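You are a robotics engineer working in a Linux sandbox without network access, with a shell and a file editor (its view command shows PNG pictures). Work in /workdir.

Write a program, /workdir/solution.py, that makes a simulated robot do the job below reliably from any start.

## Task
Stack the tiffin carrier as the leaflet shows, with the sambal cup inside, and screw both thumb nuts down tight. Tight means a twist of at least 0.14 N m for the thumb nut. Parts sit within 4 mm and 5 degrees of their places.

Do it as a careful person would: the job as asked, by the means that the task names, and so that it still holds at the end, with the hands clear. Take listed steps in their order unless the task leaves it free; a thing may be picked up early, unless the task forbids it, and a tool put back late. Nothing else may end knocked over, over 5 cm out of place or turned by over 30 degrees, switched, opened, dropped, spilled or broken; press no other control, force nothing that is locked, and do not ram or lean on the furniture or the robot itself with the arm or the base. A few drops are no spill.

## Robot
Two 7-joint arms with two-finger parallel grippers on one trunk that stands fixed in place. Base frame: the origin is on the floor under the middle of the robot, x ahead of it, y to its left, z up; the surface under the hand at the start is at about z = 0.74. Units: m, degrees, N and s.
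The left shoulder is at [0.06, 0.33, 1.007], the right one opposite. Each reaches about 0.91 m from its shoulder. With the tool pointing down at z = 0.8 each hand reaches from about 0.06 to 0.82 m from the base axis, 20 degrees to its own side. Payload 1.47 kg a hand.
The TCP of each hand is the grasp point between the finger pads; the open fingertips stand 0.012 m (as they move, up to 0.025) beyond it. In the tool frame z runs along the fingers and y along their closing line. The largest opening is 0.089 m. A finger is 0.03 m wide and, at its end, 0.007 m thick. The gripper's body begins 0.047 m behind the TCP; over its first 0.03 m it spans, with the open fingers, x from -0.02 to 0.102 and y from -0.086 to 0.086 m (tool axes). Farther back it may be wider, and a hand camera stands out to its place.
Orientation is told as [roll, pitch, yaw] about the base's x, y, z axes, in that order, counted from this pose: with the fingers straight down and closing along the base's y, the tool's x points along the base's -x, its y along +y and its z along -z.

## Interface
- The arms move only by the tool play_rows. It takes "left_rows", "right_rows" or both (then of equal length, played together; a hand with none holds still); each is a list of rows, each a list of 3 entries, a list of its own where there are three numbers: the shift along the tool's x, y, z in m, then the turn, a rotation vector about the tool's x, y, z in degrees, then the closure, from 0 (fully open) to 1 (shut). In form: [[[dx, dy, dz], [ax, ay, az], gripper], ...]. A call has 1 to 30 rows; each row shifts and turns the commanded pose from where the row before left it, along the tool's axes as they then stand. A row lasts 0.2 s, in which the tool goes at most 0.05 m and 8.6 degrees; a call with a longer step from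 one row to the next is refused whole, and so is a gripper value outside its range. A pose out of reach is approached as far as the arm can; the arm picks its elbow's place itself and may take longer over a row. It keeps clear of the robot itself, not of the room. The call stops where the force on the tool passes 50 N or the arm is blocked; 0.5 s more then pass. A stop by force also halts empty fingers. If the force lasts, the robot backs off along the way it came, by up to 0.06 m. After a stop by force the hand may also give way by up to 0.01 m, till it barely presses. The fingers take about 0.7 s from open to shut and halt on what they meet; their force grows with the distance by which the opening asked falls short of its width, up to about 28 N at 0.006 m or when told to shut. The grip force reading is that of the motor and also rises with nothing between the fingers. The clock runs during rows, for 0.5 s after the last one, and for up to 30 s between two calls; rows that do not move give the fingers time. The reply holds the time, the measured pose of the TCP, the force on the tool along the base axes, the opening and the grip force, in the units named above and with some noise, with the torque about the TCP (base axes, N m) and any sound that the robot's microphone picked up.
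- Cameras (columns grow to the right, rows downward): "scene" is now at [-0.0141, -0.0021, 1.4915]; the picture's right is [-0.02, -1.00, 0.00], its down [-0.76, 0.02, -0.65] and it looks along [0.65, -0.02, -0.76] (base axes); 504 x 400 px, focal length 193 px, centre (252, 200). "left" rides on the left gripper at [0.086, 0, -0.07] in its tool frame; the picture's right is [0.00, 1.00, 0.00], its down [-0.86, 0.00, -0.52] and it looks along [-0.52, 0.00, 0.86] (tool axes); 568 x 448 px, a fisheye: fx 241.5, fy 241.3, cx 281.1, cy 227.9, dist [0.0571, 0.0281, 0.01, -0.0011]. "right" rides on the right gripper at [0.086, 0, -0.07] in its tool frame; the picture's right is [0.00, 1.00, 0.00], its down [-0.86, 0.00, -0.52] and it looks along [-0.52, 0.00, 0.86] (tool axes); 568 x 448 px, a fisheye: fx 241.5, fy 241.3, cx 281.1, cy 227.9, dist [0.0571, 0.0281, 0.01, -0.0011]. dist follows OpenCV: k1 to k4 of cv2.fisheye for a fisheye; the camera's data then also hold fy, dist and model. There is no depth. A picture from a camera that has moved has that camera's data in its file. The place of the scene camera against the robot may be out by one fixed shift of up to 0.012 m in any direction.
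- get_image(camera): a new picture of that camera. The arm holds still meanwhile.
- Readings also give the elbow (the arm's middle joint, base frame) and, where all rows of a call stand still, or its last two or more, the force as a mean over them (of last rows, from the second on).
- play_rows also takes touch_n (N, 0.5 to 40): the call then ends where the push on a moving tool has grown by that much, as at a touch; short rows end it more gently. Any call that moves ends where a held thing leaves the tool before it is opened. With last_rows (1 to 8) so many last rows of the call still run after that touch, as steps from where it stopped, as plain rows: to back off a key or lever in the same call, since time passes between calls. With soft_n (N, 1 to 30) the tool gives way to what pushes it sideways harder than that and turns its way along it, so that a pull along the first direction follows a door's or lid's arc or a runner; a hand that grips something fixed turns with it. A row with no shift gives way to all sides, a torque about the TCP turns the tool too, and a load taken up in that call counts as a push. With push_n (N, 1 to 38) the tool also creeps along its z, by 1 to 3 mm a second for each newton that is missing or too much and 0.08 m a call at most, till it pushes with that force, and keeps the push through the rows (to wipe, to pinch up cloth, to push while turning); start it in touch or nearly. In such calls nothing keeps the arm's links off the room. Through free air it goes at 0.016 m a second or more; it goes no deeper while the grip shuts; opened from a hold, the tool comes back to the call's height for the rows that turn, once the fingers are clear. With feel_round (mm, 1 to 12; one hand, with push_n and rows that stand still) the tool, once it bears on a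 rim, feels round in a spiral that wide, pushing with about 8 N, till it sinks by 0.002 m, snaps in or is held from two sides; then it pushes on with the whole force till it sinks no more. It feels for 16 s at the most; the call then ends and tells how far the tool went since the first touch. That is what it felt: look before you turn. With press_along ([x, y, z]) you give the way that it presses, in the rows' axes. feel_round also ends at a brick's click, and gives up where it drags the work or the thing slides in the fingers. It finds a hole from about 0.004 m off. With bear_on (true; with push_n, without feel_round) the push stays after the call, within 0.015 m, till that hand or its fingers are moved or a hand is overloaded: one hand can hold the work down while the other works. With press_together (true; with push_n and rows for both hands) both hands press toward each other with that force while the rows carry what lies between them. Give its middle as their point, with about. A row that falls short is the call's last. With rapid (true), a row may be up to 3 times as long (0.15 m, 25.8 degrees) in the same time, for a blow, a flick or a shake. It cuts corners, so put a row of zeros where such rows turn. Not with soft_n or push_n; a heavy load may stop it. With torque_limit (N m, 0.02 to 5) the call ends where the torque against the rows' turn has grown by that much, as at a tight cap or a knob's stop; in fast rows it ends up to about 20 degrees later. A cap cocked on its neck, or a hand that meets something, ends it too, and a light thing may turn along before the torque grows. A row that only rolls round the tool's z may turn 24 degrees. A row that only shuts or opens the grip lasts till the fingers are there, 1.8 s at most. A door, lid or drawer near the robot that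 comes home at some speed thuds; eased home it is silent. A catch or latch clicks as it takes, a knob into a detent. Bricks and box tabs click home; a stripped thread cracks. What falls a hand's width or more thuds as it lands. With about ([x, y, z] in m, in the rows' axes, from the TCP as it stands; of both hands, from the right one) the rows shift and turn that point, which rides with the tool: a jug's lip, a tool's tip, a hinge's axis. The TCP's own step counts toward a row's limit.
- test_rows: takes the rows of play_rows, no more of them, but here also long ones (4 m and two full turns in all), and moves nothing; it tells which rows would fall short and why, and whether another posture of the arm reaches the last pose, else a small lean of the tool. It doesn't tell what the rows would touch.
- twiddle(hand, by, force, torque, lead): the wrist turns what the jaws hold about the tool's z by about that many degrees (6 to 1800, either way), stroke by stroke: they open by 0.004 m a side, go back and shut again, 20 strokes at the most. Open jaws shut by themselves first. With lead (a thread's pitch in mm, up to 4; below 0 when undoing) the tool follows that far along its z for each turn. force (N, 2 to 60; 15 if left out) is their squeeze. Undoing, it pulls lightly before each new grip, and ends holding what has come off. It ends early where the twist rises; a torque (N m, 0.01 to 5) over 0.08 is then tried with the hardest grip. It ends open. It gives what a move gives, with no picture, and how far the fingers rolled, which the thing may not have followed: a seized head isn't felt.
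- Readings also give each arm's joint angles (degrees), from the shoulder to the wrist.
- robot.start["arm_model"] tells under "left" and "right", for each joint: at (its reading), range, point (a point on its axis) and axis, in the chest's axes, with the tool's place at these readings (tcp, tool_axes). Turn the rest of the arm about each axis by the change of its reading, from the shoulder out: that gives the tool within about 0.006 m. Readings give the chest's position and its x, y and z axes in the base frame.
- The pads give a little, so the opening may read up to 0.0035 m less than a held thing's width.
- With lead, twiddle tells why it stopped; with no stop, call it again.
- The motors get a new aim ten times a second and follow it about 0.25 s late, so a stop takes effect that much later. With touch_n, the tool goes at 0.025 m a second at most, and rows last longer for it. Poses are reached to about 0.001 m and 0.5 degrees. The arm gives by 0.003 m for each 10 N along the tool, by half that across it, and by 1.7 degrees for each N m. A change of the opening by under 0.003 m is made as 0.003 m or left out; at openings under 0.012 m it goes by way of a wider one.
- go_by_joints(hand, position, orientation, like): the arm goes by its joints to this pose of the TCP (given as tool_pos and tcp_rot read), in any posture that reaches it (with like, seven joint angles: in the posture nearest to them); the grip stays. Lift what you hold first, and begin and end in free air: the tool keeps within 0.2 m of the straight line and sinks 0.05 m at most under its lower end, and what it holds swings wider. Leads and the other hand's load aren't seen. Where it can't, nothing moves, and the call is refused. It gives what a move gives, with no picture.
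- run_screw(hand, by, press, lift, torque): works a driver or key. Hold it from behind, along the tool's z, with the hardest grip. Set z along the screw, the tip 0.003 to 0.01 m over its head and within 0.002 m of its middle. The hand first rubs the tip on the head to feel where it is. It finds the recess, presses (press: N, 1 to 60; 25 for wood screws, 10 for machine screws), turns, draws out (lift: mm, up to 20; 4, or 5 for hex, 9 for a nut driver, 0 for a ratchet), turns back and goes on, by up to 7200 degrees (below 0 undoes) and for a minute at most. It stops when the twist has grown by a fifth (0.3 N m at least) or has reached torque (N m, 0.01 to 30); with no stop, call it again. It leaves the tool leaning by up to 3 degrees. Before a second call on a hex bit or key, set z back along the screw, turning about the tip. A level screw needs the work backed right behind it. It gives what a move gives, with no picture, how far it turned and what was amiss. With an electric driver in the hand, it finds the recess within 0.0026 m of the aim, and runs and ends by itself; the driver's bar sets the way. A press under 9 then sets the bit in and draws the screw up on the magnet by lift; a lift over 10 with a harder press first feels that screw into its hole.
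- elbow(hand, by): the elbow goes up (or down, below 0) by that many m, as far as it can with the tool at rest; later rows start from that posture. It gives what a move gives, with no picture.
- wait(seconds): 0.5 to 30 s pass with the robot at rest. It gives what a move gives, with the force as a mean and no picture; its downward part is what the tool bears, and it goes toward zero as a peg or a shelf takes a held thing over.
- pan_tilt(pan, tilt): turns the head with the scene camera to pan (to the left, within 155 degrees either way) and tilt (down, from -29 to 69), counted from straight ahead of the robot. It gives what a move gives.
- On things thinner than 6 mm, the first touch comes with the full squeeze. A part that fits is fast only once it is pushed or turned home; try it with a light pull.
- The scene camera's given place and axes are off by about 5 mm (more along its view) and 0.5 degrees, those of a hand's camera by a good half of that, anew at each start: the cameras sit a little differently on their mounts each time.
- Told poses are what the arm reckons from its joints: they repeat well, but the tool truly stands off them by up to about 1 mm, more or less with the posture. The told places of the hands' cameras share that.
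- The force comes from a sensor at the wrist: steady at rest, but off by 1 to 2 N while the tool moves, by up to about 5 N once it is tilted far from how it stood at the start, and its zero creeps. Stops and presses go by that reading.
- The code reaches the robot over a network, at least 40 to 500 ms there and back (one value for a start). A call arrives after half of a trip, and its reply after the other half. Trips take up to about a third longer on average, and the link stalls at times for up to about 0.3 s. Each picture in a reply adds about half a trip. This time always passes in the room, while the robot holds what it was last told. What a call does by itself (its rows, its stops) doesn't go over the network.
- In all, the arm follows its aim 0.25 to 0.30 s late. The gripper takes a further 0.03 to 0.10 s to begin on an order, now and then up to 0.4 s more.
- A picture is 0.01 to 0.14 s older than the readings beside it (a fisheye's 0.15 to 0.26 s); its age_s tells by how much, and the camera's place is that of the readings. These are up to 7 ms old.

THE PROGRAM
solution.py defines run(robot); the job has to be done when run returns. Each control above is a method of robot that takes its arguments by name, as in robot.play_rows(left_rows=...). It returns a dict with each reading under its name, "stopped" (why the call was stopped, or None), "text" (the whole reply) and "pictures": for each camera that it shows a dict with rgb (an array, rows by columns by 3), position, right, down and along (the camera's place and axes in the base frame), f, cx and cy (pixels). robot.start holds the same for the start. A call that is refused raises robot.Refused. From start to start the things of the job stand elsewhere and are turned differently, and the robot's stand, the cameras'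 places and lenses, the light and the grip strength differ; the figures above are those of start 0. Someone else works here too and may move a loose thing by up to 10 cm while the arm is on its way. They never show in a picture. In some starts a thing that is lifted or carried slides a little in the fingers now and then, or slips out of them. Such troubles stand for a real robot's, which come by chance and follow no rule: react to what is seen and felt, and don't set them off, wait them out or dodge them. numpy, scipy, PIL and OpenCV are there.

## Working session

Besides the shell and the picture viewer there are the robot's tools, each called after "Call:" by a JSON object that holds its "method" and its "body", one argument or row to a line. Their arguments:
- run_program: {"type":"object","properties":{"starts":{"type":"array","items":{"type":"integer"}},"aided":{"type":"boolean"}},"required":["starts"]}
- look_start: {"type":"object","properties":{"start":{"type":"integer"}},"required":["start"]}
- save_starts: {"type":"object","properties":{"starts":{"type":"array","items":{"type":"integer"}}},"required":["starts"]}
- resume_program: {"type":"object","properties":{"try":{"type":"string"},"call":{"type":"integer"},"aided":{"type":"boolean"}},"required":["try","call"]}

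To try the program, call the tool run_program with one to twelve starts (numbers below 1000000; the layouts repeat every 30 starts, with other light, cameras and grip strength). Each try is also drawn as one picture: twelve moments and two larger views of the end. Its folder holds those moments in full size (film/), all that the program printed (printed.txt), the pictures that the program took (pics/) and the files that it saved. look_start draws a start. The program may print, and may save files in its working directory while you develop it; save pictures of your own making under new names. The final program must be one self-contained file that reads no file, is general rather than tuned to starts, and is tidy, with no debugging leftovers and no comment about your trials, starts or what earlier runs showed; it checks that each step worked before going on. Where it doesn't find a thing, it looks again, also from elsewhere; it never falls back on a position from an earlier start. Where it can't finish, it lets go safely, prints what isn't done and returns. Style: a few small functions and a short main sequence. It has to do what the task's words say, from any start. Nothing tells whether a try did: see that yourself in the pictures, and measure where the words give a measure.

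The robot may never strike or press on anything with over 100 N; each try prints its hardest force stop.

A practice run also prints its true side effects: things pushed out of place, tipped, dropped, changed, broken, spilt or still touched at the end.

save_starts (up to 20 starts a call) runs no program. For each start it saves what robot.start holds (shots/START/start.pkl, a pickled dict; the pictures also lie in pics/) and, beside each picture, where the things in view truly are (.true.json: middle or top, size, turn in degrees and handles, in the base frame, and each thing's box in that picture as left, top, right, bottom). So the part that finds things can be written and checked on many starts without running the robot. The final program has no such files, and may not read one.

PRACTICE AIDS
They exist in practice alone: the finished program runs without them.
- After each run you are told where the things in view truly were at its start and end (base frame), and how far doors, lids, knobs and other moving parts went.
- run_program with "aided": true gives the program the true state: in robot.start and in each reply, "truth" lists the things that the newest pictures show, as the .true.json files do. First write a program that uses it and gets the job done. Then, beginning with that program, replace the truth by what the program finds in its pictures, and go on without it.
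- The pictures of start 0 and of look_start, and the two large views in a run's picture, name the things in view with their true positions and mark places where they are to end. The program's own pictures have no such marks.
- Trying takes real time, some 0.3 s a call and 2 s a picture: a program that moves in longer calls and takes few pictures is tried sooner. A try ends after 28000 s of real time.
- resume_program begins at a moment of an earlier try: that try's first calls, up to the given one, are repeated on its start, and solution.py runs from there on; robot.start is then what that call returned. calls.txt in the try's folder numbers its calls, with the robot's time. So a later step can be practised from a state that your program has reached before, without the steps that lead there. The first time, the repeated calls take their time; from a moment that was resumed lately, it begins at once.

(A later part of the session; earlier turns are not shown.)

```bash
cd /workdir; r=$(ls -d runs/037*); grep -v "found \(frame\|tray\|first\|second\)" $r/dev.txt | cut -c1-190
```

```text
#8  found handle (602.3 -319.3 742.6 y86.7 t0.0) err(0.3 0.7 -1.4 y0.7)
#11  see handle 2take (601.5 -319.2 744.0 y86.2 t0.0) err(-0.5 0.8 0.0 y0.2) [0.8]
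#15  see handle 3take (601.9 -319.7 744.0 y86.2 t0.0) err(-0.1 0.3 0.0 y0.2) [0.83]
#21  took handle right (0.0 -0.0 51.0 y180.0 t0.0) 0.0168
#37  found handle (588.7 -348.1 741.5 y89.7 t0.0) err(0.7 -1.1 -2.5 y0.7)
#37 TOPPLED (-0.09, 0, 90, 55) ([0.588, -0.347, 0.769], 89.0, 0) standing
#40  see handle 6take (588.4 -347.0 744.0 y88.7 t0.0) err(0.4 -0.0 0.0 y-0.3) [0.8]
#44  see handle 7take (588.2 -346.2 744.0 y88.8 t0.0) err(0.2 0.8 0.0 y-0.2) [0.83]
#49  took handle right (-0.0 0.0 51.0 y-0.0 t0.0) 0.0168
#64  found handle (656.2 -346.7 741.8 y-93.6 t0.0) err(-24.8 2.3 2.8 y-0.6)
#64 TOPPLED (-0.06, 0, 90, -55) ([0.681, -0.349, 0.754], 87.0, 97) fallen
#67  see handle 10take (655.8 -348.2 744.0 y-93.5 t0.0) err(-25.2 0.8 5.0 y-0.5) [0.8]
#71  see handle 11take (655.5 -343.6 744.0 y-91.9 t0.0) err(-25.5 5.4 5.0 y1.1) [0.76]
#77  took handle right (0.0 2.0 39.6 y180.0 t0.0) 0.004
#88  see handle 12take (700.5 -344.7 744.0 y0.3 t0.0) err(0.5 -24.7 5.0 y0.3) [0.73]
#92  see handle 13take (701.1 -344.6 744.0 y0.5 t0.0) err(1.1 -24.6 5.0 y0.5) [0.44]
#98 !! Trouble: the fingers do not close on the handle []
#109  found handle (704.0 -344.4 741.9 y-1.1 t0.0) err(2.0 -24.4 2.9 y-1.1)
#109 STOOD ([0.702, -0.32, 0.754], -180.0, 97) fallen
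#112  see handle 16take (703.3 -344.8 744.0 y1.1 t0.0) err(1.3 -24.8 5.0 y1.1) [0.68]
#116  see handle 17take (699.4 -345.3 744.0 y-0.4 t0.0) err(-2.6 -25.3 5.0 y-0.4) [0.66]
#122  took handle right (0.0 2.0 39.6 y180.0 t0.0) 0.004
#130  see handle 18take (701.9 -345.6 744.0 y-0.4 t0.0) err(-0.1 -24.6 5.0 y-0.4) [0.69]
#134  see handle 19take (702.7 -345.4 744.0 y-0.1 t0.0) err(0.7 -24.4 5.0 y-0.1) [0.69]
#140 !! Trouble: the fingers do not close on the handle []
#151  found handle (703.4 -345.7 740.9 y-0.0 t0.0) err(0.4 -24.7 1.9 y-0.0)
#151 STOOD ([0.703, -0.321, 0.754], 180.0, 97) fallen
#154  see handle 22take (702.7 -346.0 744.0 y0.5 t0.0) err(-0.3 -25.0 5.0 y0.5) [0.76]
#158  see handle 23take (701.0 -346.7 744.0 y0.7 t0.0) err(-2.0 -25.7 5.0 y0.7) [0.72]
#164  took handle right (0.0 2.0 39.6 y180.0 t0.0) 0.004
#172  see handle 24take (702.5 -346.8 744.0 y0.3 t0.0) err(-0.5 -24.8 5.0 y-0.7) [0.7]
#176  see handle 25take (703.7 -346.8 744.0 y0.8 t0.0) err(0.7 -24.8 5.0 y-0.2) [0.65]
#181 !! Trouble: the fingers do not close on the handle []
#193  found handle (703.0 -347.2 742.2 y-0.1 t0.0) err(0.0 -25.2 3.2 y-0.1)
#196  see handle 28take (703.8 -346.9 744.0 y1.3 t0.0) err(0.8 -24.9 5.0 y1.3) [0.75]
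#200  see handle 29take (701.5 -347.5 744.0 y1.3 t0.0) err(-1.5 -25.5 5.0 y1.3) [0.68]
#206  took handle right (0.0 2.0 39.6 y180.0 t0.0) 0.004
#214  see handle 30take (702.8 -347.5 744.0 y1.6 t0.0) err(-0.2 -24.5 5.0 y-0.4) [0.65]
#218  see handle 31take (704.2 -346.9 744.0 y1.9 t0.0) err(1.2 -23.9 5.0 y-0.1) [0.64]
#224 !! Trouble: the fingers do not close on the handle []
#236  found handle (704.4 -347.4 742.0 y1.6 t0.0) err(0.4 -24.4 3.0 y-0.4)
#239  see handle 34take (704.2 -347.1 744.0 y2.5 t0.0) err(0.2 -24.1 5.0 y0.5) [0.78]
#243  see handle 35take (703.3 -348.1 744.0 y2.4 t0.0) err(-0.7 -25.1 5.0 y0.4) [0.62]
#248  took handle right (0.0 2.0 39.6 y180.0 t0.0) 0.004
#256  see handle 36take (704.7 -347.0 744.0 y2.3 t0.0) err(0.7 -24.0 5.0 y0.3) [0.69]
#260  see handle 37take (706.0 -347.3 744.0 y2.6 t0.0) err(2.0 -24.3 5.0 y0.6) [0.64]
#265 !! Trouble: the fingers do not close on the handle []
#276  found handle (705.5 -347.4 741.9 y1.8 t0.0) err(0.5 -24.4 2.9 y-0.2)
#279  see handle 40take (706.1 -347.2 744.0 y2.9 t0.0) err(1.1 -24.2 5.0 y0.9) [0.78]
#283  see handle 41take (704.9 -348.0 744.0 y3.4 t0.0) err(-0.1 -25.0 5.0 y1.4) [0.67]
#289  took handle right (0.0 2.0 39.6 y180.0 t0.0) 0.004
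#297  see handle 42take (706.6 -346.5 744.0 y3.6 t0.0) err(1.6 -24.5 5.0 y-0.4) [0.71]
#301  see handle 43take (707.5 -346.7 744.0 y3.9 t0.0) err(2.5 -24.7 5.0 y-0.1) [0.66]
#306 !! Trouble: the fingers do not close on the handle []
#317  found handle (709.3 -346.4 741.9 y2.3 t0.0) err(3.3 -24.4 2.9 y-1.7)
#320  see handle 46take (708.9 -346.3 744.0 y4.9 t0.0) err(2.9 -24.3 5.0 y0.9) [0.67]
#324  see handle 47take (706.1 -347.5 744.0 y4.4 t0.0) err(0.1 -25.5 5.0 y0.4) [0.65]
#330  took handle right (0.0 2.0 39.6 y180.0 t0.0) 0.004
#341  see handle 48take (697.4 -346.1 744.0 y-0.3 t0.0) err(-0.6 -24.1 5.0 y-0.3) [0.77]
#345  see handle 49take (698.9 -345.9 744.0 y0.2 t0.0) err(0.9 -23.9 5.0 y0.2) [0.67]
#351 !! Trouble: the fingers do not close on the handle []
#362  found handle (700.2 -346.1 741.1 y0.0 t0.0) err(0.2 -24.1 2.1 y0.0)
#365  see handle 52take (701.4 -346.3 744.0 y0.7 t0.0) err(1.4 -24.3 5.0 y0.7) [0.69]
#369  see handle 53take (698.5 -347.1 744.0 y1.1 t0.0) err(-1.5 -25.1 5.0 y1.1) [0.7]
#374  took handle right (0.0 2.0 39.6 y180.0 t0.0) 0.004
#382  see handle 54take (699.6 -346.0 744.0 y0.9 t0.0) err(-0.4 -24.0 5.0 y-0.1) [0.76]
#386  see handle 55take (700.6 -346.1 744.0 y1.2 t0.0) err(0.6 -24.1 5.0 y0.2) [0.67]
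#392 !! Trouble: the fingers do not close on the handle []
#404  found handle (701.6 -346.3 741.4 y0.6 t0.0) err(1.6 -24.3 2.4 y-0.4)
#404 !! Trouble: the handle is not on the carrier []
#405 !! Not done: put on the handle, put on the first thumb nut, put on the second thumb nut, tighten the first thumb nut, tighten the second thumb nut []
```

```bash
cd /workdir && ls && ls src dev runs | head -150 && wc -l src/*.py
```

```text
dev
pics
runs
shots
solution.py
src
src_v1
start0
view
dev:
base.py
cases.py
det.pkl
det2.pkl
drop.py
e1.py
e2.py
e3.py
e4.py
e5.py
e6.py
e7.py
e8.py
e9.py
e_common.py
final_v1.py
full.py
handle.pkl
harness.py
hue.pkl
inject.py
kin.py
lib.py
m1.py
m2.py
m3.py
m4.py
mk.sh
mkres.py
montage.py
nutdata.pkl
nutdata.py
par1.pkl
par2.pkl
pl.py
pm.py
res262.py
showlog.py
sl.py
state.py
stop_handle.py
sum.sh
t1.py
t10.py
t11.py
t12.py
t13.py
t14.py
t15.py
t16.py
t17.py
t18.py
t19.py
t2.py
t20.py
t21.py
t22.py
t23.py
t24.py
t25.py
t26.py
t27.py
t28.py
t29.py
t3.py
t30.py
t31.py
t32.py
t33.py
t34.py
t35.py
t36.py
t37.py
t38.py
t39.py
t4.py
t40.py
t41.py
t42.py
t43.py
t44.py
t45.py
t46.py
t5.py
t6.py
t6b.py
t7.py
t8.py
t9.py
tail.py
topple.py
truth.py
vis.py

runs:
003_start0
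004_start0
005_start0
006_start0
007_start0
008_start0
009_start0
010_start0
011_start1
011_start21
011_start6
012_start1
012_start21
012_start6
013_start2
013_start21
013_start28
013_start6
014_start12
014_start17
014_start2
014_start28
015_start33
015_start36
015_start38
015_start41
015_start51
015_start54
015_start55
015_start58
016_start33
016_start38
016_start40
016_start43
016_start54
016_start55
016_start57
016_start58
024_start55
025_start55
026_start55
027_start200
027_start202
027_start209
027_start210
027_start211
027_start214
027_start215
027_start217
027_start219
027_start224
027_start225
027_start43
028_start202
  310 src/a_geometry.py
  165 src/b_vision.py
  131 src/c_arm.py
  213 src/d_find.py
  299 src/e_task.py
 1118 total
```

```bash
cd /workdir && cat src/a_geometry.py src/b_vision.py
```

```text
"""Stack the tiffin carrier as its leaflet shows and screw both thumb nuts tight.

Each part is found by fitting the edges of its shape to the hand cameras' pictures.
It is measured again in the fingers and then lowered on to its place by touch.
Lengths are in m, angles in degrees, and poses are 4 x 4 matrices in the base frame.
"""
import contextlib
import itertools

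import cv2
import numpy as np
from scipy import fft, ndimage
from scipy.spatial.transform import Rotation

TABLE = 0.740
CRUISE = TABLE + 0.285
ROD_X = 0.078
TRAY_HALF = (0.150, 0.135)
TRAY_FLOOR = 0.004
FULL_OPENING = 0.0887


# ---------------------------------------------------------------- poses

def shift(x=0.0, y=0.0, z=0.0):
    pose = np.eye(4)
    pose[:3, 3] = x, y, z
    return pose


def spin(x=0.0, y=0.0, z=0.0):
    pose = np.eye(4)
    pose[:3, :3] = Rotation.from_rotvec([x, y, z], degrees=True).as_matrix()
    return pose


def nudge(step):
    """The pose of a shift (three numbers) and a rotation vector (three more)."""
    return shift(*step[:3]) @ spin(*step[3:])


def step_between(a, b):
    """The shift and rotation vector, in a's axes, that lead from a to b."""
    rel = np.linalg.inv(a) @ b
    return np.r_[rel[:3, 3], Rotation.from_matrix(rel[:3, :3]).as_rotvec(degrees=True)]


def raised(pose, by):
    return shift(z=by) @ pose


def upright(pose, z):
    return shift(*pose[:2, 3], z) @ spin(z=heading(pose))


def carry(pose, points):
    return points @ pose[:3, :3].T + pose[:3, 3]


def heading(pose):
    return np.degrees(np.arctan2(-pose[0, 1], pose[1, 1]))


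def tilt(pose):
    return np.degrees(np.arccos(min(1.0, abs(pose[2, 2]))))


def apart(a, b):
    return np.hypot(*(a[:2, 3] - b[:2, 3]))


def unit(vectors):
    return vectors / (np.linalg.norm(vectors, axis=-1, keepdims=True) + 1e-12)


def spin_about(pose, yaw):
    """The pose turned on the spot, about the upright."""
    return shift(*pose[:3, 3]) @ spin(z=yaw) @ shift(*-pose[:3, 3]) @ pose


def wrap(angle, period=360.0):
    return (angle + period / 2) % period - period / 2


DOWN = spin(y=180)
CAMERA = shift(0.086, 0, -0.07) @ spin(y=-31) @ spin(z=90)


# ---------------------------------------------------------------- shapes
# An edge is a row of short strokes (n x 2 x 3). A shape gives two lists of edges for an eye
# in its own axes: those with a dark side, which lies to their left, and those of any contrast.

def circle(radius, z, x=0.0):
    count = int(np.clip(2 * np.pi * radius / 0.002, 16, 90))
    angle = np.linspace(0, 2 * np.pi, count, endpoint=False)[:, None] + [-0.01, 0.01]
    return np.stack([x + radius * np.cos(angle), radius * np.sin(angle), z + 0 * angle], -1)


def line(a, b, spacing=0.003):
    a, b = np.array(a), np.array(b)
    count = max(2, round(np.linalg.norm(b - a) / spacing))
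    along = (np.arange(count)[:, None] + [0.45, 0.55]) / count
    return a + along[..., None] * (b - a)


def outline(radius, near_z, far_z, eye):
    """A circle whose side towards the eye lies at another height than the rest."""
    edge = circle(radius, far_z)
    middle = edge.mean(1)[:, :2]
    edge[((eye[:2] - middle) * middle).sum(1) > 0, :, 2] = near_z
    return edge


def rounded(half_x, half_y, radius, z):
    """A rectangle with round corners."""
    x, y, corners = half_x - radius, half_y - radius, circle(radius, z)[1::3]
    sides = [line((s * x, s * half_y, z), (-s * x, s * half_y, z), 0.005) for s in (1, -1)]
    sides += [line((s * half_x, -s * y, z), (s * half_x, s * y, z), 0.005) for s in (1, -1)]
    return np.concatenate(sides + [corners + np.sign(corners[:, :1]) * [x, y, 0]])


def flanks(a, b, radius, eye, spacing=0.003):
    """The two silhouettes of a round bar."""
    axis = line(a, b, spacing)
    along = unit(np.subtract(b, a))
    out = eye - a - np.dot(eye - a, along) * along
    rise = radius / max(np.linalg.norm(out), 1.01 * radius)
    out = unit(out)
    side = np.cross(along, out) * np.sqrt(1 - rise ** 2)
    return np.concatenate([axis + radius * (rise * out + side), axis[:, ::-1] + radius * (rise * out - side)])


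def frame_edges(eye):
    plain = [circle(0.066, 0.011), circle(0.058, 0.011)]
    for s in (1, -1):
        x = s * ROD_X
        plain += [line((s * 0.09, -0.011, 0.0035), (s * 0.09, 0.011, 0.0035)),
                  flanks((x, 0, 0.02), (x, 0, 0.178), 0.0039, eye, 0.004),
                  flanks((x, 0, 0.194), (x, 0, 0.211), 0.0027, eye, 0.001)]
        plain += [line((s * 0.069, y, 0.0035), (s * 0.089, y, 0.0035)) for y in (0.0115, -0.0115)]
    return [], plain


def tin_edges(eye):
    dark = [outline(0.0624, 0.0558, 0.058, eye), outline(0.0589, 0.058, 0.0554, eye)[:, ::-1]]
    plain = []
    for s in (1, -1):
        ring = circle(0.0098, 0.0536, s * ROD_X)
        plain += [ring[abs(ring[:, 0, 0]) > 0.0705], circle(0.0051, 0.0536, s * ROD_X)]
        plain += [line((s * 0.064, y, 0.0536), (s * 0.069, y, 0.0536), 0.002) for y in (0.0052, -0.0052)]
    return dark, plain


def cup_edges(eye):
    return [], [circle(0.026, 0.034), circle(0.0229, 0.034)]


def lid_edges(eye):
    return [outline(0.0623, 0.007, 0.0095, eye), outline(0.0249, 0.020, 0.0317, eye)], []


def handle_edges(eye):
    dark = [flanks((-0.025, 0, 0.0426), (0.025, 0, 0.0426), 0.0083, eye, 0.0012)]
    plain = []
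    for s in (1, -1):
        plain += [circle(0.004, 0.0043, s * ROD_X),
                  line((s * 0.0908, -0.012, 0.0043), (s * 0.0908, 0.012, 0.0043), 0.002),
                  line((-0.09, s * 0.0128, 0.0043), (0.09, s * 0.0128, 0.0043), 0.005),
                  flanks((s * 0.036, 0, 0.012), (s * 0.036, 0, 0.032), 0.0039, eye)]
    return dark, plain


def fallen_edges(eye):
    """The handle on its side, about the edge of its plate; y runs from the plate to the grip."""
    dark = [flanks((-0.0245, 0.0418, 0.0105), (0.0245, 0.0418, 0.0105), 0.0083, eye, 0.0015)]
    plain = [line((-0.09, y, z), (0.09, y, z), 0.009) for y in (0, 0.0043) for z in (0.001, 0.0256)]
    for s in (1, -1):
        dark += [line((s * 0.0255, 0.0418 - s * 0.007, 0.013), (s * 0.0255, 0.0418 + s * 0.007, 0.013), 0.001)]
        plain += [flanks((s * 0.036, 0.010, 0.012), (s * 0.036, 0.033, 0.012), 0.0027, eye, 0.0012)]
    return dark, plain


def nut_edges(eye):
    foot = outline(0.0138, 0.0055, 0.016, eye)
    return [foot[foot[:, 0, 2] < 0.01]], [circle(0.0135, 0.016), circle(0.0031, 0.016)]


def tray_edges(eye):
    x, y = TRAY_HALF
    return [rounded(x, y, 0.017, 0.013)[:, ::-1], rounded(x - 0.003, y - 0.003, 0.014, 0.013)], []


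def box(low, high):
    """A convex solid, as planes (normal, offset) that are negative inside."""
    return np.c_[np.r_[np.eye(3), -np.eye(3)], np.r_[np.negative(high), low]]


def drum(radius, low, high, x=0.0):
    angle = np.linspace(0, 2 * np.pi, 24, endpoint=False)
    wall = np.c_[np.cos(angle), np.sin(angle), 0 * angle, -radius - x * np.cos(angle)]
    return np.r_[wall, [[0, 0, 1, -high], [0, 0, -1, low]]]


def fingertips(opening):
    """How far the fingertips stand beyond the TCP."""
    return 0.055 * np.sqrt(1 - (opening / 0.11 - 0.155) ** 2) - 0.030


def gripper_solids(opening):
    tip, half = fingertips(opening), opening / 2
    solids = [box((-0.04, -0.1, -0.15), (0.04, 0.1, -0.040))]
    for mirror in ([1, 1, 1, 1], [1, -1, 1, 1]):
        solids += [box((-0.017, half, tip - 0.045), (0.017, half + 0.015, tip + 0.002)) * mirror,
                   box((-0.019, half - 0.003, -0.06), (0.019, half + 0.028, tip - 0.036)) * mirror,
                   box((-0.019, half - 0.02, -0.06), (0.019, half + 0.06, tip - 0.052)) * mirror]
    return solids


def hand_solids(opening, width):
    """The room that the gripper and its camera need to close from this opening on a thing."""
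    return gripper_solids(opening) + gripper_solids(width) + [box((0.04, -0.035, -0.13), (0.115, 0.035, -0.045))]


def moved(solids, pose):
    return [planes @ np.linalg.inv(pose) for planes in solids]


def distance(solids, points):
    """Roughly the least distance between the solids and the points; negative where they overlap."""
    return min(((points @ planes[:, :3].T + planes[:, 3]).max(1).min() for planes in solids), default=1.0)


class Shape:
    """Edges and solids about the middle of a thing's foot; x runs from rod to rod. It looks the same after
    a turn by period. The fingers hold it across width, with their tips at one of the holds, along whose y they close."""

    def __init__(self, edges, solids, radius, period, width, holds):
        self.edge_lists, self.solids, self.radius, self.period = edges, solids, radius, period
        self.width, self.holds, self.is_round = width, holds, period == ROUND
        self.turns = [spin(z=yaw) for yaw in range(0, 360, period)]

    def edges(self, eye=(0, 1e-6, 100.0)):
        """All strokes, and for each whether its left side is dark."""
        dark, plain = self.edge_lists(np.array(eye))
        strokes = np.concatenate(dark + plain)
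        return strokes, np.arange(len(strokes)) < sum(map(len, dark))

    def points(self):
        return self.edges()[0][:, 0]


def pair(radius, low, high):
    return [drum(radius, low, high, x) for x in (ROD_X, -ROD_X)]


ROUND = 30
FRAME = Shape(frame_edges, [drum(0.065, 0, 0.010), *pair(0.002, 0, 0.212)], 0.09, 180,
              0.008, [shift(ROD_X, 0, 0.155) @ spin(z=yaw) for yaw in (90, -90)])
TIN = Shape(tin_edges, [drum(0.0615, 0, 0.055), *pair(0.0105, 0.041, 0.0533)], 0.088, 180,
            0.0064, [shift(0, y, 0.028) for y in (0.0605, -0.0605)])
CUP = Shape(cup_edges, [drum(0.024, 0, 0.033)], 0.026, ROUND, 0.0516, [shift(z=0.020)])
LID = Shape(lid_edges, [drum(0.061, 0, 0.0065), drum(0.05, 0, 0.014), drum(0.024, 0, 0.031)], 0.0625, ROUND,
            0.0497, [shift(z=0.021)])
HANDLE = Shape(handle_edges, [box((-0.092, -0.014, 0), (0.092, 0.014, 0.004)),
                              box((-0.04, -0.0058, 0.0368), (0.04, 0.0058, 0.0484))], 0.091, 180,
               0.0167, [shift(z=0.026)])
FALLEN = Shape(fallen_edges, [box((-0.091, 0.0003, 0), (0.091, 0.004, 0.025))], 0.095, 360,
               0.004, [shift(0, 0.002, 0.015) @ spin(z=yaw) for yaw in (0, 180)])
FALLEN_POSTS = Shape(fallen_edges, FALLEN.solids, FALLEN.radius, 360, 0.078, [shift(0, 0.027, 0.004) @ spin(z=-90)])
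NUT = Shape(nut_edges, [drum(0.0132, 0.006, 0.0155)], 0.014, ROUND,
            0.028, [shift(x, 0, z) for z in (0.005, 0.0115) for x in (0, 0.005, -0.005)])
TRAY = Shape(tray_edges, [], 0.2, 180, 0, [])


class Thing:
    """In the frame's axes, seat is where it belongs and entry the height from which it is lowered there."""

    def __init__(self, name, shape, seat=(0, 0, 0), entry=0.0):
        self.name, self.shape, self.seat, self.entry = name, shape, np.array(seat), entry
        self.pose = None

    def forms(self):
        """The shapes in which it may turn up, the usual one first."""
        return [HANDLE, FALLEN] if self.shape in (HANDLE, FALLEN, FALLEN_POSTS) else [self.shape]

    def solids(self):
        return moved(self.shape.solids, self.pose)

    def points(self):
        return carry(self.pose, self.shape.points())

    def covers(self, other):
        """Whether, seen from above, the other thing reaches into this one."""
        if self.shape is other.shape and apart(self.pose, other.pose) < self.shape.radius:
            return True
        walls = moved([planes[planes[:, 2] == 0] for planes in self.shape.solids], self.pose)
        return other.shape is not TRAY and distance(walls, np.r_[other.points(), [other.pose[:3, 3]]]) < -0.007


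def assembly(parts):
    """The shape of the frame with these parts in their seats."""
    def edges(eye):
        dark, plain = frame_edges(eye)
        for part in parts:
            more_dark, more_plain = part.shape.edge_lists(eye - part.seat)
            dark, plain = dark + [e + part.seat for e in more_dark], plain + [e + part.seat for e in more_plain]
        return dark, plain

    solids = FRAME.solids + [planes for part in parts for planes in moved(part.shape.solids, shift(*part.seat))]
    return Shape(edges, solids, FRAME.radius, FRAME.period, FRAME.width, FRAME.holds)


# ---------------------------------------------------------------- seeing

def sample(image, spots):
    flat = spots.reshape(-1, spots.shape[-2], 2).astype(np.float32)
    return cv2.remap(image, flat, None, cv2.INTER_LINEAR).reshape(spots.shape[:-1] + image.shape[2:])


def grain(image):
    """For each pixel a complex number: twice the angle of its edge's normal, sized 0 to 1 by clearness."""
    across, down = (cv2.Sobel(image, -1, *order) / 8 for order in ((1, 0), (0, 1)))
    doubled = ((across + 1j * down) ** 2).sum(2)
    energy = (across ** 2 + down ** 2).sum(2)
    floor = 4 + 3 * np.percentile(energy[energy > 0], 30) if energy.any() else 1
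    return ndimage.gaussian_filter(doubled, 0.8) / (ndimage.gaussian_filter(energy, 0.8) + floor)


class View:
    """A picture of a hand's fisheye camera; mount is the correction of the camera's told place."""

    def __init__(self, picture, tool, opening, mount):
        self.picture, self.told, self.mount = picture, tool @ CAMERA, mount
        self.blockers = moved(gripper_solids(opening), tool)
        self.image = cv2.GaussianBlur(picture["rgb"].astype(np.float32), (0, 0), 0.7)
        self.grain = grain(self.image)
        self.glare = ndimage.minimum_filter(self.image.min(2), 3) > 245

    def camera(self):
        return self.told @ nudge(self.mount)

    def project(self, points, camera=None):
        lens = self.picture
        x, y, z = np.moveaxis(carry(np.linalg.inv(self.camera() if camera is None else camera), points), -1, 0)
        radius = np.hypot(x, y) + 1e-12
        angle = np.minimum(np.arctan2(radius, z), 1.6)
        scale = angle * np.polyval([*lens["dist"][::-1], 1], angle ** 2) / radius
        return np.stack([lens["f"] * scale * x + lens["cx"], lens["fy"] * scale * y + lens["cy"]], -1)

    def shows(self, points, solids=()):
        """Which of the points lie in the picture with nothing in front of them."""
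        spots, (rows, columns) = self.project(points), self.image.shape[:2]
        off = abs(spots - [columns / 2, rows / 2])
        seen = (off < [columns / 2 - 5, rows / 2 - 5]).all(-1) & (np.hypot(off[..., 0], off[..., 1]) < 0.48 * columns)
        for planes in [*self.blockers, *solids]:
            here, there = points @ planes[:, :3].T + planes[:, 3], planes @ self.camera()[:, 3]
            crossing = here / np.where(here == there, 1e-12, here - there)
            enters = np.where(here >= there, crossing, 0).max(-1, initial=0)
            leaves = np.where(here < there, crossing, 1).min(-1, initial=1)
            seen &= enters >= leaves
        return seen

    def edges_of(self, shape, pose, solids):
        """The shape's visible strokes, their dark flags, their pixels and their unit normals."""
        eye = (np.linalg.inv(pose) @ self.camera())[:3, 3]
        strokes, dark = shape.edges(eye)
        end_on = abs((unit(strokes[:, 1] - strokes[:, 0]) * unit(strokes[:, 0] - eye)).sum(1)) > 0.99
        seen = self.shows(carry(pose, strokes.mean(1)), moved(shape.solids, pose) + list(solids)) & ~end_on
        ends = self.project(carry(pose, strokes[seen]))
        normals = unit(ends[:, 1] - ends[:, 0])[:, ::-1] * [-1, 1]
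        return strokes[seen].mean(1), dark[seen], ends.mean(1), normals

    def snap(self, spots, normals, dark, width):
        """How far along its normal each spot's best edge lies, and how much to trust it."""
        steps = np.arange(-width - 1.5, width + 1.6, 0.5)
        beside = np.arange(-1, 2)[:, None, None, None] * (normals[:, ::-1] * [-1, 1])[:, None]
        profile = sample(self.image, spots[:, None] + steps[:, None] * normals[:, None] + beside).mean(0)
        slope = profile[:, 2:] - profile[:, :-2]
        strength = np.where(dark[:, None], slope.sum(2) / 3 ** 0.5, np.linalg.norm(slope, axis=2))
        before, at, after = strength[:, :-2], strength[:, 1:-1], strength[:, 2:]
        peaks = np.where((at >= before) & (at >= after) & (at > 3), at, 0)
        best = np.arange(len(spots)), np.argmax(np.sqrt(peaks) * np.exp(-(steps[2:-2] / width) ** 2), 1)
        bend = np.minimum(before[best] - 2 * at[best] + after[best], -1e-6)
        offset = steps[2:-2][best[1]] + np.clip((before[best] - after[best]) / bend / 4, -0.25, 0.25)
        return offset, peaks[best] ** 2 / (peaks[best] ** 2 + 80)

    def colours(self, points, solids):
        return sample(self.image, self.project(points)[None])[0, self.shows(points, solids)]

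    def plan(self, centre, z, cells, cell):
        """The points of a square patch of the level plane z, and the picture's colours there."""
        offsets = (np.arange(cells) - cells // 2) * cell
        points = np.stack(np.broadcast_arrays(centre[0] + offsets, centre[1] + offsets[:, None], z), -1)
        return points, sample(self.image, self.project(points))


def fit(shape, pose, views, spread, widths=(6, 4, 3, 2, 1.5), solids=(), mount_spread=(0,) * 6):
    """The pose that lays the shape's edges on those of the views. spread says how far it may be out,
    as a step in its own axes. With mount_spread the views' shared mount is corrected too."""
    spread = np.r_[spread, mount_spread].astype(float)
    free, amount = np.flatnonzero(spread), np.zeros(12)
    mount, first_mount = views[0].mount, views[0].mount.copy()
    for width in widths:
        found = []
        for view in views:
            points, dark, spots, normals = view.edges_of(shape, pose @ nudge(amount[:6] * spread[:6]), solids)
            if len(points):
                offset, trust = view.snap(spots, normals, dark, width)
                found.append((view, points, spots + offset[:, None] * normals, normals, trust))
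        if not found:
            break

        def misses(values):
            body, camera = pose @ nudge(values[:6]), nudge(first_mount + values[6:])
            return np.concatenate([((view.project(carry(body, points), view.told @ camera) - aims) * normals).sum(1)
                                   for view, points, aims, normals, _ in found])

        miss = misses(amount * spread)
        slopes = np.stack([misses((amount + 1e-3 * np.eye(12)[i]) * spread) - miss for i in free], 1) / 1e-3
        trust, change = np.concatenate([entry[4] for entry in found]), np.zeros(len(free))
        for _ in range(4):
            weighted = slopes.T * trust / (1 + (3 * (miss + slopes @ change) / width) ** 2) / (width / 1.5) ** 2
            change = -np.linalg.solve(weighted @ slopes + np.eye(len(free)), weighted @ miss + amount[free])
        amount[free] += change
        mount[:] = first_mount + amount[6:] * spread[6:]
    return pose @ nudge(amount[:6] * spread[:6])


def match(shape, pose, views, solids=()):
    """How well the views show the shape at this pose: near 1 for a clear fit, near 0 for none."""
    marks = []
    for view in views:
        _, dark, spots, normals = view.edges_of(shape, pose, solids)
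        if len(spots):
            column, row = np.round(spots).astype(int).T
            agree = (view.grain[row, column] * (normals @ [1, -1j]) ** 2).real
            offset, trust = view.snap(spots, normals, dark, 2)
            agree = np.where((abs(offset) < 1.2) & (trust > 0), agree, np.minimum(agree, 0))
            marks.extend(agree[~view.glare[row, column]])
    return sum(marks) / max(len(marks), 40)


def best_fit(shape, starts, views, spread, widths=(12, 9, 6, 4, 3, 2, 1.5), solids=()):
    """The score and pose of the best of the fits from several starts."""
    poses = [fit(shape, start, views, spread, widths, solids) for start in starts]
    return max(((match(shape, pose, views, solids), pose) for pose in poses), key=lambda entry: entry[0],
               default=(0, None))


def candidates(shape, view, centre, reach, z, count, cell=0.0015):
    """The upright poses at height z, within reach of centre, where the shape's level edges fit best."""
    strokes, _ = shape.edges()
    strokes = strokes[abs(strokes[:, 0, 2] - strokes[:, 1, 2]) < 1e-9]
    heights = np.round(strokes[:, 0, 2] / 0.006)
    cells = fft.next_fast_len(int(2 * (reach + shape.radius) / cell))
    layers = []
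    for height in np.unique(heights):
        points, colours = view.plan(centre, z + strokes[heights == height, 0, 2].mean(), cells, cell)
        seen = cv2.resize(view.shows(points[::4, ::4]).astype(np.float32), (cells, cells))
        layers.append((strokes[heights == height] @ [1, 1j, 0] / cell, fft.fft2(grain(colours) * seen)))
    yaws = [0] if shape.is_round else np.arange(0, shape.period, 3)
    scores = []
    for yaw in yaws:
        spectrum = 0
        for ends, layer in layers:
            ends = ends * np.exp(1j * np.radians(yaw))
            middle, along = np.round(ends.mean(1)), ends[:, 1] - ends[:, 0]
            stencil = np.zeros((cells, cells), np.complex64)
            np.add.at(stencil, (middle.imag.astype(int), middle.real.astype(int)), -(along / abs(along)) ** 2)
            spectrum = spectrum + layer * fft.fft2(stencil).conj()
        scores.append(fft.ifft2(spectrum).real)
    best = np.max(scores, 0) * (abs(points[..., :2] - centre).max(-1) < reach)
    tops = np.argwhere((best == ndimage.maximum_filter(best, 15)) & (best > 0.2 * len(strokes)))
    tops = sorted(map(tuple, tops), key=lambda top: -best[top])[:count]
    return [shift(*points[top][:2], z) @ spin(z=yaws[np.argmax([s[top] for s in scores])]) for top in tops]
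```

```bash
cd /workdir && cat src/c_arm.py src/d_find.py
```

```text
# ---------------------------------------------------------------- moving

class Failed(Exception):
    """A step that did not work."""


class Arm:
    def __init__(self, robot, side):
        self.robot, self.side, self.reading = robot, side, robot.start
        self.sign = 1 if side == "left" else -1
        self.shoulder = np.array([0.06, 0.33 * self.sign, 1.007])
        self.mount, self.closure, self.load = np.zeros(6), 0.0, None

    def read(self, name):
        return np.array(self.reading[f"{self.side}_{name}"])

    def pose(self):
        pose = shift(*self.read("tool_pos"))
        pose[:3, :3] = Rotation.from_euler("xyz", self.read("tcp_rot"), degrees=True).as_matrix()
        return pose @ DOWN

    def carries(self):
        return self.load is not None and self.read("opening") > 0.003

    def wrist(self, pose):
        return carry(pose, np.array([0, 0, -0.2468])) - self.shoulder

    def bearing(self, pose):
        return np.degrees(np.arctan2(*self.wrist(pose)[1::-1]))

    def twist(self, pose):
        """How far the last joint stands from its middle, where the camera is on the far side."""
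        return wrap(heading(pose) - self.bearing(pose) - 180)

    def slack(self, pose):
        """How much farther the arm could reach."""
        x, y, z = self.wrist(pose)
        return 0.649 - np.hypot(np.hypot(x, y) - 0.076, z)

    def within_reach(self, pose):
        while self.slack(pose) < 0.004:
            pose = spin(z=self.bearing(pose)) @ shift(x=-0.003) @ spin(z=-self.bearing(pose)) @ pose
        return pose

    def over(self, point, twist=0):
        """The pose with the fingers straight down at this point."""
        return shift(*point) @ spin(z=self.bearing(shift(*point) @ DOWN) + 180 + twist) @ DOWN

    def play(self, steps, **options):
        """Plays the steps as rows and tells whether they all ran."""
        rows = [[list(step[:3]), list(step[3:]), self.closure] for step in np.array(steps, float).tolist()]
        for first in range(0, len(rows), 30):
            self.reading = self.robot.play_rows(**{f"{self.side}_rows": rows[first:first + 30]}, **options)
            if self.reading["stopped"]:
                return False
        return True

    def go(self, goal, stride=0.04, **options):
        """A straight move that turns the way round which the last joint has room for."""
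        start = self.pose()
        turn = wrap(heading(goal) - heading(start))
        ahead = self.sign * self.read("joint angles")[6] + turn - self.bearing(goal) + self.bearing(start)
        turn += 360 * round((self.twist(goal) - ahead) / 360)
        way, lean = goal[:3, 3] - start[:3, 3], step_between(spin(z=turn) @ start, goal)[3:]
        count = int(max(np.linalg.norm(way) / stride, (abs(turn) + np.linalg.norm(lean)) / 8)) + 1
        poses = [spin(z=turn * t) @ start @ spin(*lean * t) for t in np.linspace(0, 1, count + 1)]
        for index, pose in enumerate(poses):
            pose[:3, 3] = start[:3, 3] + way * index / count
        return self.play([step_between(a, b) for a, b in zip(poses, poses[1:])], **options)

    def move(self, goal):
        if not self.go(goal):
            raise Failed(self.reading["stopped"])

    def posture(self, pose):
        """Rough joint angles for the pose that keep the elbow from swinging out to the side."""
        x, y, z = self.wrist(pose)
        out, turn = np.hypot(x, y) - 0.076, -self.sign * self.bearing(pose)
        span = min(np.hypot(out, z), 0.648)
        lean = 80 - np.degrees(np.arctan2(z, out) + np.arccos((span ** 2 - 0.0347) / (0.5954 * span)))
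        first = np.sign(lean) * max(np.sign(lean) * turn, np.clip(2 * abs(lean) - 20, 0, 25))
        return [float(angle) for angle in (first, lean, turn - first, 100 - lean, 0, 75, self.sign * self.twist(pose))]

    def swing(self, goal):
        """A move by the joints, or a straight one where that is refused."""
        orientation = Rotation.from_matrix((goal @ DOWN)[:3, :3]).as_euler("xyz", degrees=True)
        try:
            self.reading = self.robot.go_by_joints(hand=self.side, position=goal[:3, 3].tolist(),
                                                   orientation=orientation.tolist(), like=self.posture(goal))
        except self.robot.Refused:
            return self.move(goal)
        if self.reading["stopped"]:
            raise Failed(self.reading["stopped"])

    def travel(self, goal):
        """Up, across at a height that clears the carrier, and down."""
        below = CRUISE - self.pose()[2, 3]
        if below > (0.035 if self.load is None else 0.003):
            self.move(self.within_reach(raised(self.pose(), below)))
        below = max(0, CRUISE - goal[2, 3])
        (self.swing if self.load is None else self.move)(self.within_reach(raised(goal, below)))
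        if below > 0.001:
            self.move(self.within_reach(goal))

    def feel_down(self, goal):
        """Moves slowly towards goal and tells whether something was touched on the way."""
        return not self.go(goal, stride=0.005, touch_n=4)

    def rest(self):
        self.reading = self.robot.wait(seconds=0.5)

    def settle(self, goal):
        """Moves, then takes out what is left, in the whole millimetres and half degrees that the arm goes by."""
        self.move(goal)
        self.rest()
        now = self.pose()
        way = np.round(goal[:3, 3] - now[:3, 3], 3)
        turn = np.round(2 * now[:3, :3] @ step_between(now, goal)[3:]) / 2
        if way.any() or turn.any():
            self.play([np.r_[way @ now[:3, :3], turn @ now[:3, :3]]])

    def grip(self, opening):
        self.closure = float(np.clip(1 - opening / FULL_OPENING, 0, 1))
        self.play([np.zeros(6)])

    def look(self):
        self.rest()
        picture = self.robot.get_image(camera=self.side)["pictures"][self.side]
        return View(picture, self.pose(), self.read("opening"), self.mount)


# ---------------------------------------------------------------- finding

SURE, CLEAR, FAINT, BARE = 0.50, 0.38, 0.28, 0.20
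LOOKOUTS = [(0.54, 0.22), (0.62, 0.12), (0.62, 0.40), (0.50, 0.36), (0.68, 0.28)]
ROUGH, FINE = (6, 4, 3, 2, 1.5), (3, 2, 1.5, 1.5)


class Bench:
    """The arms, the things in the leaflet's order, and the parts that are on the frame so far."""

    def __init__(self, robot):
        self.robot, self.arms = robot, [Arm(robot, "left"), Arm(robot, "right")]
        self.frame = Thing("frame", FRAME)
        self.trays = [Thing("tray", TRAY), Thing("tray", TRAY)]
        self.handle = Thing("handle", HANDLE, (0, 0, 0.1927), 0.220)
        self.parts = [Thing("green tin", TIN, (0, 0, 0.005), 0.178),
                      Thing("yellow tin", TIN, (0, 0, 0.057), 0.178),
                      Thing("red tin", TIN, (0, 0, 0.109), 0.178),
                      Thing("sambal cup", CUP, (0, 0, 0.117), 0.175),
                      Thing("lid", LID, (0, 0, 0.161), 0.185),
                      self.handle]
        self.nuts = [Thing("first thumb nut", NUT, (ROD_X, 0, 0.204), 0.219),
                     Thing("second thumb nut", NUT, (-ROD_X, 0, 0.204), 0.219)]
        self.stacked, self.tightened = [], []
        self.measured, self.lookouts = None, itertools.cycle(LOOKOUTS)

    def loose(self):
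        return [part for part in self.parts + self.nuts if part not in self.stacked]

    def others(self, thing):
        things = [self.frame] + self.trays + self.loose()
        return [other for other in things if other is not thing and other.pose is not None]

    def solids_round(self, thing):
        return [planes for other in self.others(thing) for planes in other.solids()]

    def seat(self, part):
        return self.frame.pose @ shift(*part.seat)

    def nearest_tray(self, thing):
        trays = [tray for tray in self.trays if tray.pose is not None]
        return min(trays, key=lambda tray: apart(tray.pose, thing.pose), default=None)

    def lane(self):
        """The line between the two arms' sides of the table."""
        return 0.0 if self.frame.pose is None else self.frame.pose[1, 3]

    def arm_for(self, thing):
        return self.arms[int(thing.pose[1, 3] < self.lane())]

    def make_way(self, arm):
        """Parks the other arm beside the frame."""
        for other in self.arms:
            _, y, z = other.pose()[:3, 3]
            if other is not arm and ((y - self.lane()) * other.sign < 0.28 or z < CRUISE - 0.01):
                other.travel(other.over((0.48, self.lane() + 0.30 * other.sign, CRUISE + 0.025)))


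def standing(shape):
    """How far out a first guess at a standing thing's pose may be."""
    return [0.004, 0.004, 0.002, 0, 0, 0 if shape.is_round else 3]


def sightings(shape, view, centre):
    """The scores and poses of all that looks like the shape standing on the table."""
    for start in candidates(shape, view, centre, 0.33, TABLE + 0.002, 12):
        score, pose = best_fit(shape, [start], [view], standing(shape), ROUGH)
        yield score * min(1, view.shows(carry(pose, shape.points())).mean() / 0.8), shape, pose


def allot(bench, things, seen, least):
    """Gives the clearest sightings to the things, the large ones first, so that no two overlap."""
    for thing in things:
        thing.shape, thing.pose = thing.forms()[0], None
    for score, shape, pose in sorted(seen, key=lambda entry: (entry[1].radius > 0.05, entry[0]), reverse=True):
        thing = next((thing for thing in things if shape in thing.forms() and thing.pose is None), None)
        if thing and score > (SURE if shape is FALLEN else least):
            thing.shape, thing.pose = shape, pose
            if any(thing.covers(other) or other.covers(thing) for other in bench.others(thing)):
                thing.shape, thing.pose = thing.forms()[0], None


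def wall_hue(bench, tin, views):
    """The hue of a tin's wall, in which the most colourful spots count most; nan if too little of it shows."""
    wall = np.concatenate([circle(0.0618, z)[:, 0] for z in (0.02, 0.028, 0.036, 0.044)])
    solids = bench.solids_round(None) + moved([drum(0.066, 0.052, 0.058)], tin.pose)
    colours = np.concatenate([view.colours(carry(tin.pose, wall), solids) for view in views])
    tints = colours @ np.exp(2j * np.pi * np.arange(3) / 3) / (colours.max(1) + 1)
    return np.angle((tints * abs(tints) ** 2).sum(), deg=True) if len(tints) >= 100 else np.nan


def sort_tins(bench, tins, views):
    """Deals the tins' poses out by colour, from green to red; unless the colours differ clearly, none is found."""
    hues = np.array([np.nan if tin.pose is None else wall_hue(bench, tin, views) for tin in tins])
    distinct = (np.diff(np.sort(hues)) > 10).all()
    for tin, pose in zip(tins, [tins[index].pose for index in np.argsort(-hues)]):
        tin.pose = pose if distinct else None


def search(bench, wanted):
    """Looks down with both hands, from one place after another, until the things and the trays are found."""
    things, views, seen, frame = wanted + bench.trays, [], [], bench.frame
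    before = {thing: thing.pose for thing in things + [frame]}
    for least in np.linspace(SURE, FAINT, len(LOOKOUTS)):
        x, aside = next(bench.lookouts)
        for arm in bench.arms:
            y = bench.lane() + aside * arm.sign
            bench.make_way(arm)
            arm.travel(arm.over((x, y, TABLE + 0.41)) @ spin(y=22) @ shift(*-CAMERA[:3, 3]))
            views.append(arm.look())
            for shape in {shape for thing in things for shape in thing.forms()}:
                seen += sightings(shape, views[-1], (0.56, y))
        allot(bench, things, seen, least)
        sort_tins(bench, [thing for thing in wanted if thing.shape is TIN], views)
        missing = [thing for thing in things if thing.pose is None]
        for thing in missing:
            thing.pose = before[thing]
        if before[frame] is not None and abs(wrap(heading(frame.pose) - heading(before[frame]))) > 90:
            frame.pose = frame.pose @ spin(z=180)
        if not missing:
            break
    if set(missing) & set(wanted):
        raise Failed("cannot find the " + ", ".join(thing.name for thing in missing))


def recognise(bench, thing, view, reach, least):
    """Corrects the pose of a standing thing from the view; it has to show near where it was."""
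    shape = thing.shape
    starts = candidates(shape, view, thing.pose[:2, 3], reach, TABLE + 0.002, 3)
    score, pose = best_fit(shape, starts, [view], standing(shape), ROUGH, bench.solids_round(thing))
    if score < least:
        raise Failed(f"the {thing.name} is not where it was seen")
    turn = 0 if shape.is_round else wrap(heading(pose) - heading(thing.pose), shape.period)
    thing.pose = shift(*pose[:3, 3]) @ spin(z=heading(thing.pose) + turn)


def stand_on_ground(bench, part, view):
    """Measures the nearest tray, and the part again at the height of what it stands on."""
    tray = bench.nearest_tray(part)
    if tray is None:
        return
    tray.pose = fit(TRAY, upright(tray.pose, TABLE), [view], [0.004, 0.004, 0, 0, 0, 1], (9, 6, 4, 3, 2),
                    bench.solids_round(tray))
    inside = (abs(step_between(tray.pose, part.pose)[:2]) < TRAY_HALF).all()
    pose = upright(part.pose, TABLE + TRAY_FLOOR * inside)
    if part.shape.is_round:
        pose = spin_about(pose, wrap(heading(tray.pose) - heading(pose), ROUND))
    part.pose = fit(part.shape, pose, [view], np.multiply(standing(part.shape), [1, 1, 0, 0, 0, 1]), ROUGH,
                    bench.solids_round(part))


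def look_round(bench, arm, spot, twists):
    """Views from above the spot with the hand turned to each of the twists."""
    bench.make_way(arm)
    if abs(twists[-1] - arm.twist(arm.pose())) < abs(twists[0] - arm.twist(arm.pose())):
        twists = twists[::-1]
    views = []
    for twist in twists:
        pose = arm.within_reach(arm.over((*spot[:2, 3], TABLE + 0.27), twist))
        (arm.move if views else arm.travel)(pose)
        views.append(arm.look())
    return views


def calibrate(bench, arm):
    """Works out how the camera really sits on the hand, from three views of the frame."""
    frame, views, places = bench.frame, look_round(bench, arm, bench.frame.pose, (-90, 0, 90)), []
    for view in views:
        recognise(bench, frame, view, 0.04, FAINT)
        places.append(fit(FRAME, frame.pose, [view], [0.005, 0.005, 0.006, 0, 0, 3])[:3, 3] - [0, 0, TABLE])
    causes = np.concatenate([np.c_[np.eye(3)[:, :2], -view.camera()[:3, :3]] for view in views])
    x, y, *offset = np.linalg.lstsq(causes, np.concatenate(places), rcond=None)[0]
    arm.mount[:3] += offset
    frame.pose = fit(FRAME, shift(x, y, TABLE) @ spin(z=heading(frame.pose)), views,
                     [0.004, 0.004, 0.0005, 0, 0, 2], (10, 8, 6, 5, 4, 3, 2, 1.5), mount_spread=[0.003] * 3 + [0.5] * 3)
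    if match(FRAME, frame.pose, views) < CLEAR:
        arm.mount[:] = 0
        raise Failed("the views of the frame do not agree")
    bench.measured = (arm, 0)


def inspect(bench, arm, part):
    """Measures the carrier from above the part's seat, as a whole and then by its rods; the part may be missing."""
    frame, others, bench.measured = bench.frame, [other for other in bench.stacked if other is not part], None
    for lost in (False, True):
        if lost:
            search(bench, [frame])
        views = look_round(bench, arm, bench.seat(part), (-45, 45))
        starts = [upright(frame.pose, TABLE) @ spin(z=yaw) for yaw in (0, -5, 5, -10, 10)]
        fits = [(*best_fit(shape, starts, views, [0.005, 0.005, 0, 0, 0, 3]), shape)
                for shape in (assembly(others), assembly(others + [part]))]
        score, pose, shape = max(fits, key=lambda entry: entry[0])
        if score > (BARE if lost else FAINT):
            frame.pose = fit(FRAME, pose, views, [0.001, 0.001, 0, 0, 0, 0.7], FINE, moved(shape.solids, pose))
            bench.measured = (arm, part.seat[0])
            return views
    raise Failed("the carrier is not where it was seen")


def check_seated(bench, arm, part, least=FAINT):
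    """Counts the part as stacked if it shows in its seat; a nut may lean on its rod until it is turned."""
    views, seat = inspect(bench, arm, part), bench.seat(part)
    lean = 30 if part.shape is NUT and part not in bench.stacked else 4
    spread = [0.003, 0.003, 0.004, lean / 2, lean / 2, 0 if part.shape.is_round else 2]
    score, pose = best_fit(part.shape, [seat], views, spread, ROUGH)
    if score < least or apart(pose, seat) > 0.004 or not -0.007 < (pose - seat)[2, 3] < 0.004 or tilt(pose) > lean:
        raise Failed(f"the {part.name} does not sit in its place")
    part.pose = pose
    if part not in bench.stacked:
        bench.stacked.append(part)
        bench.frame.shape = assembly(bench.stacked)
```

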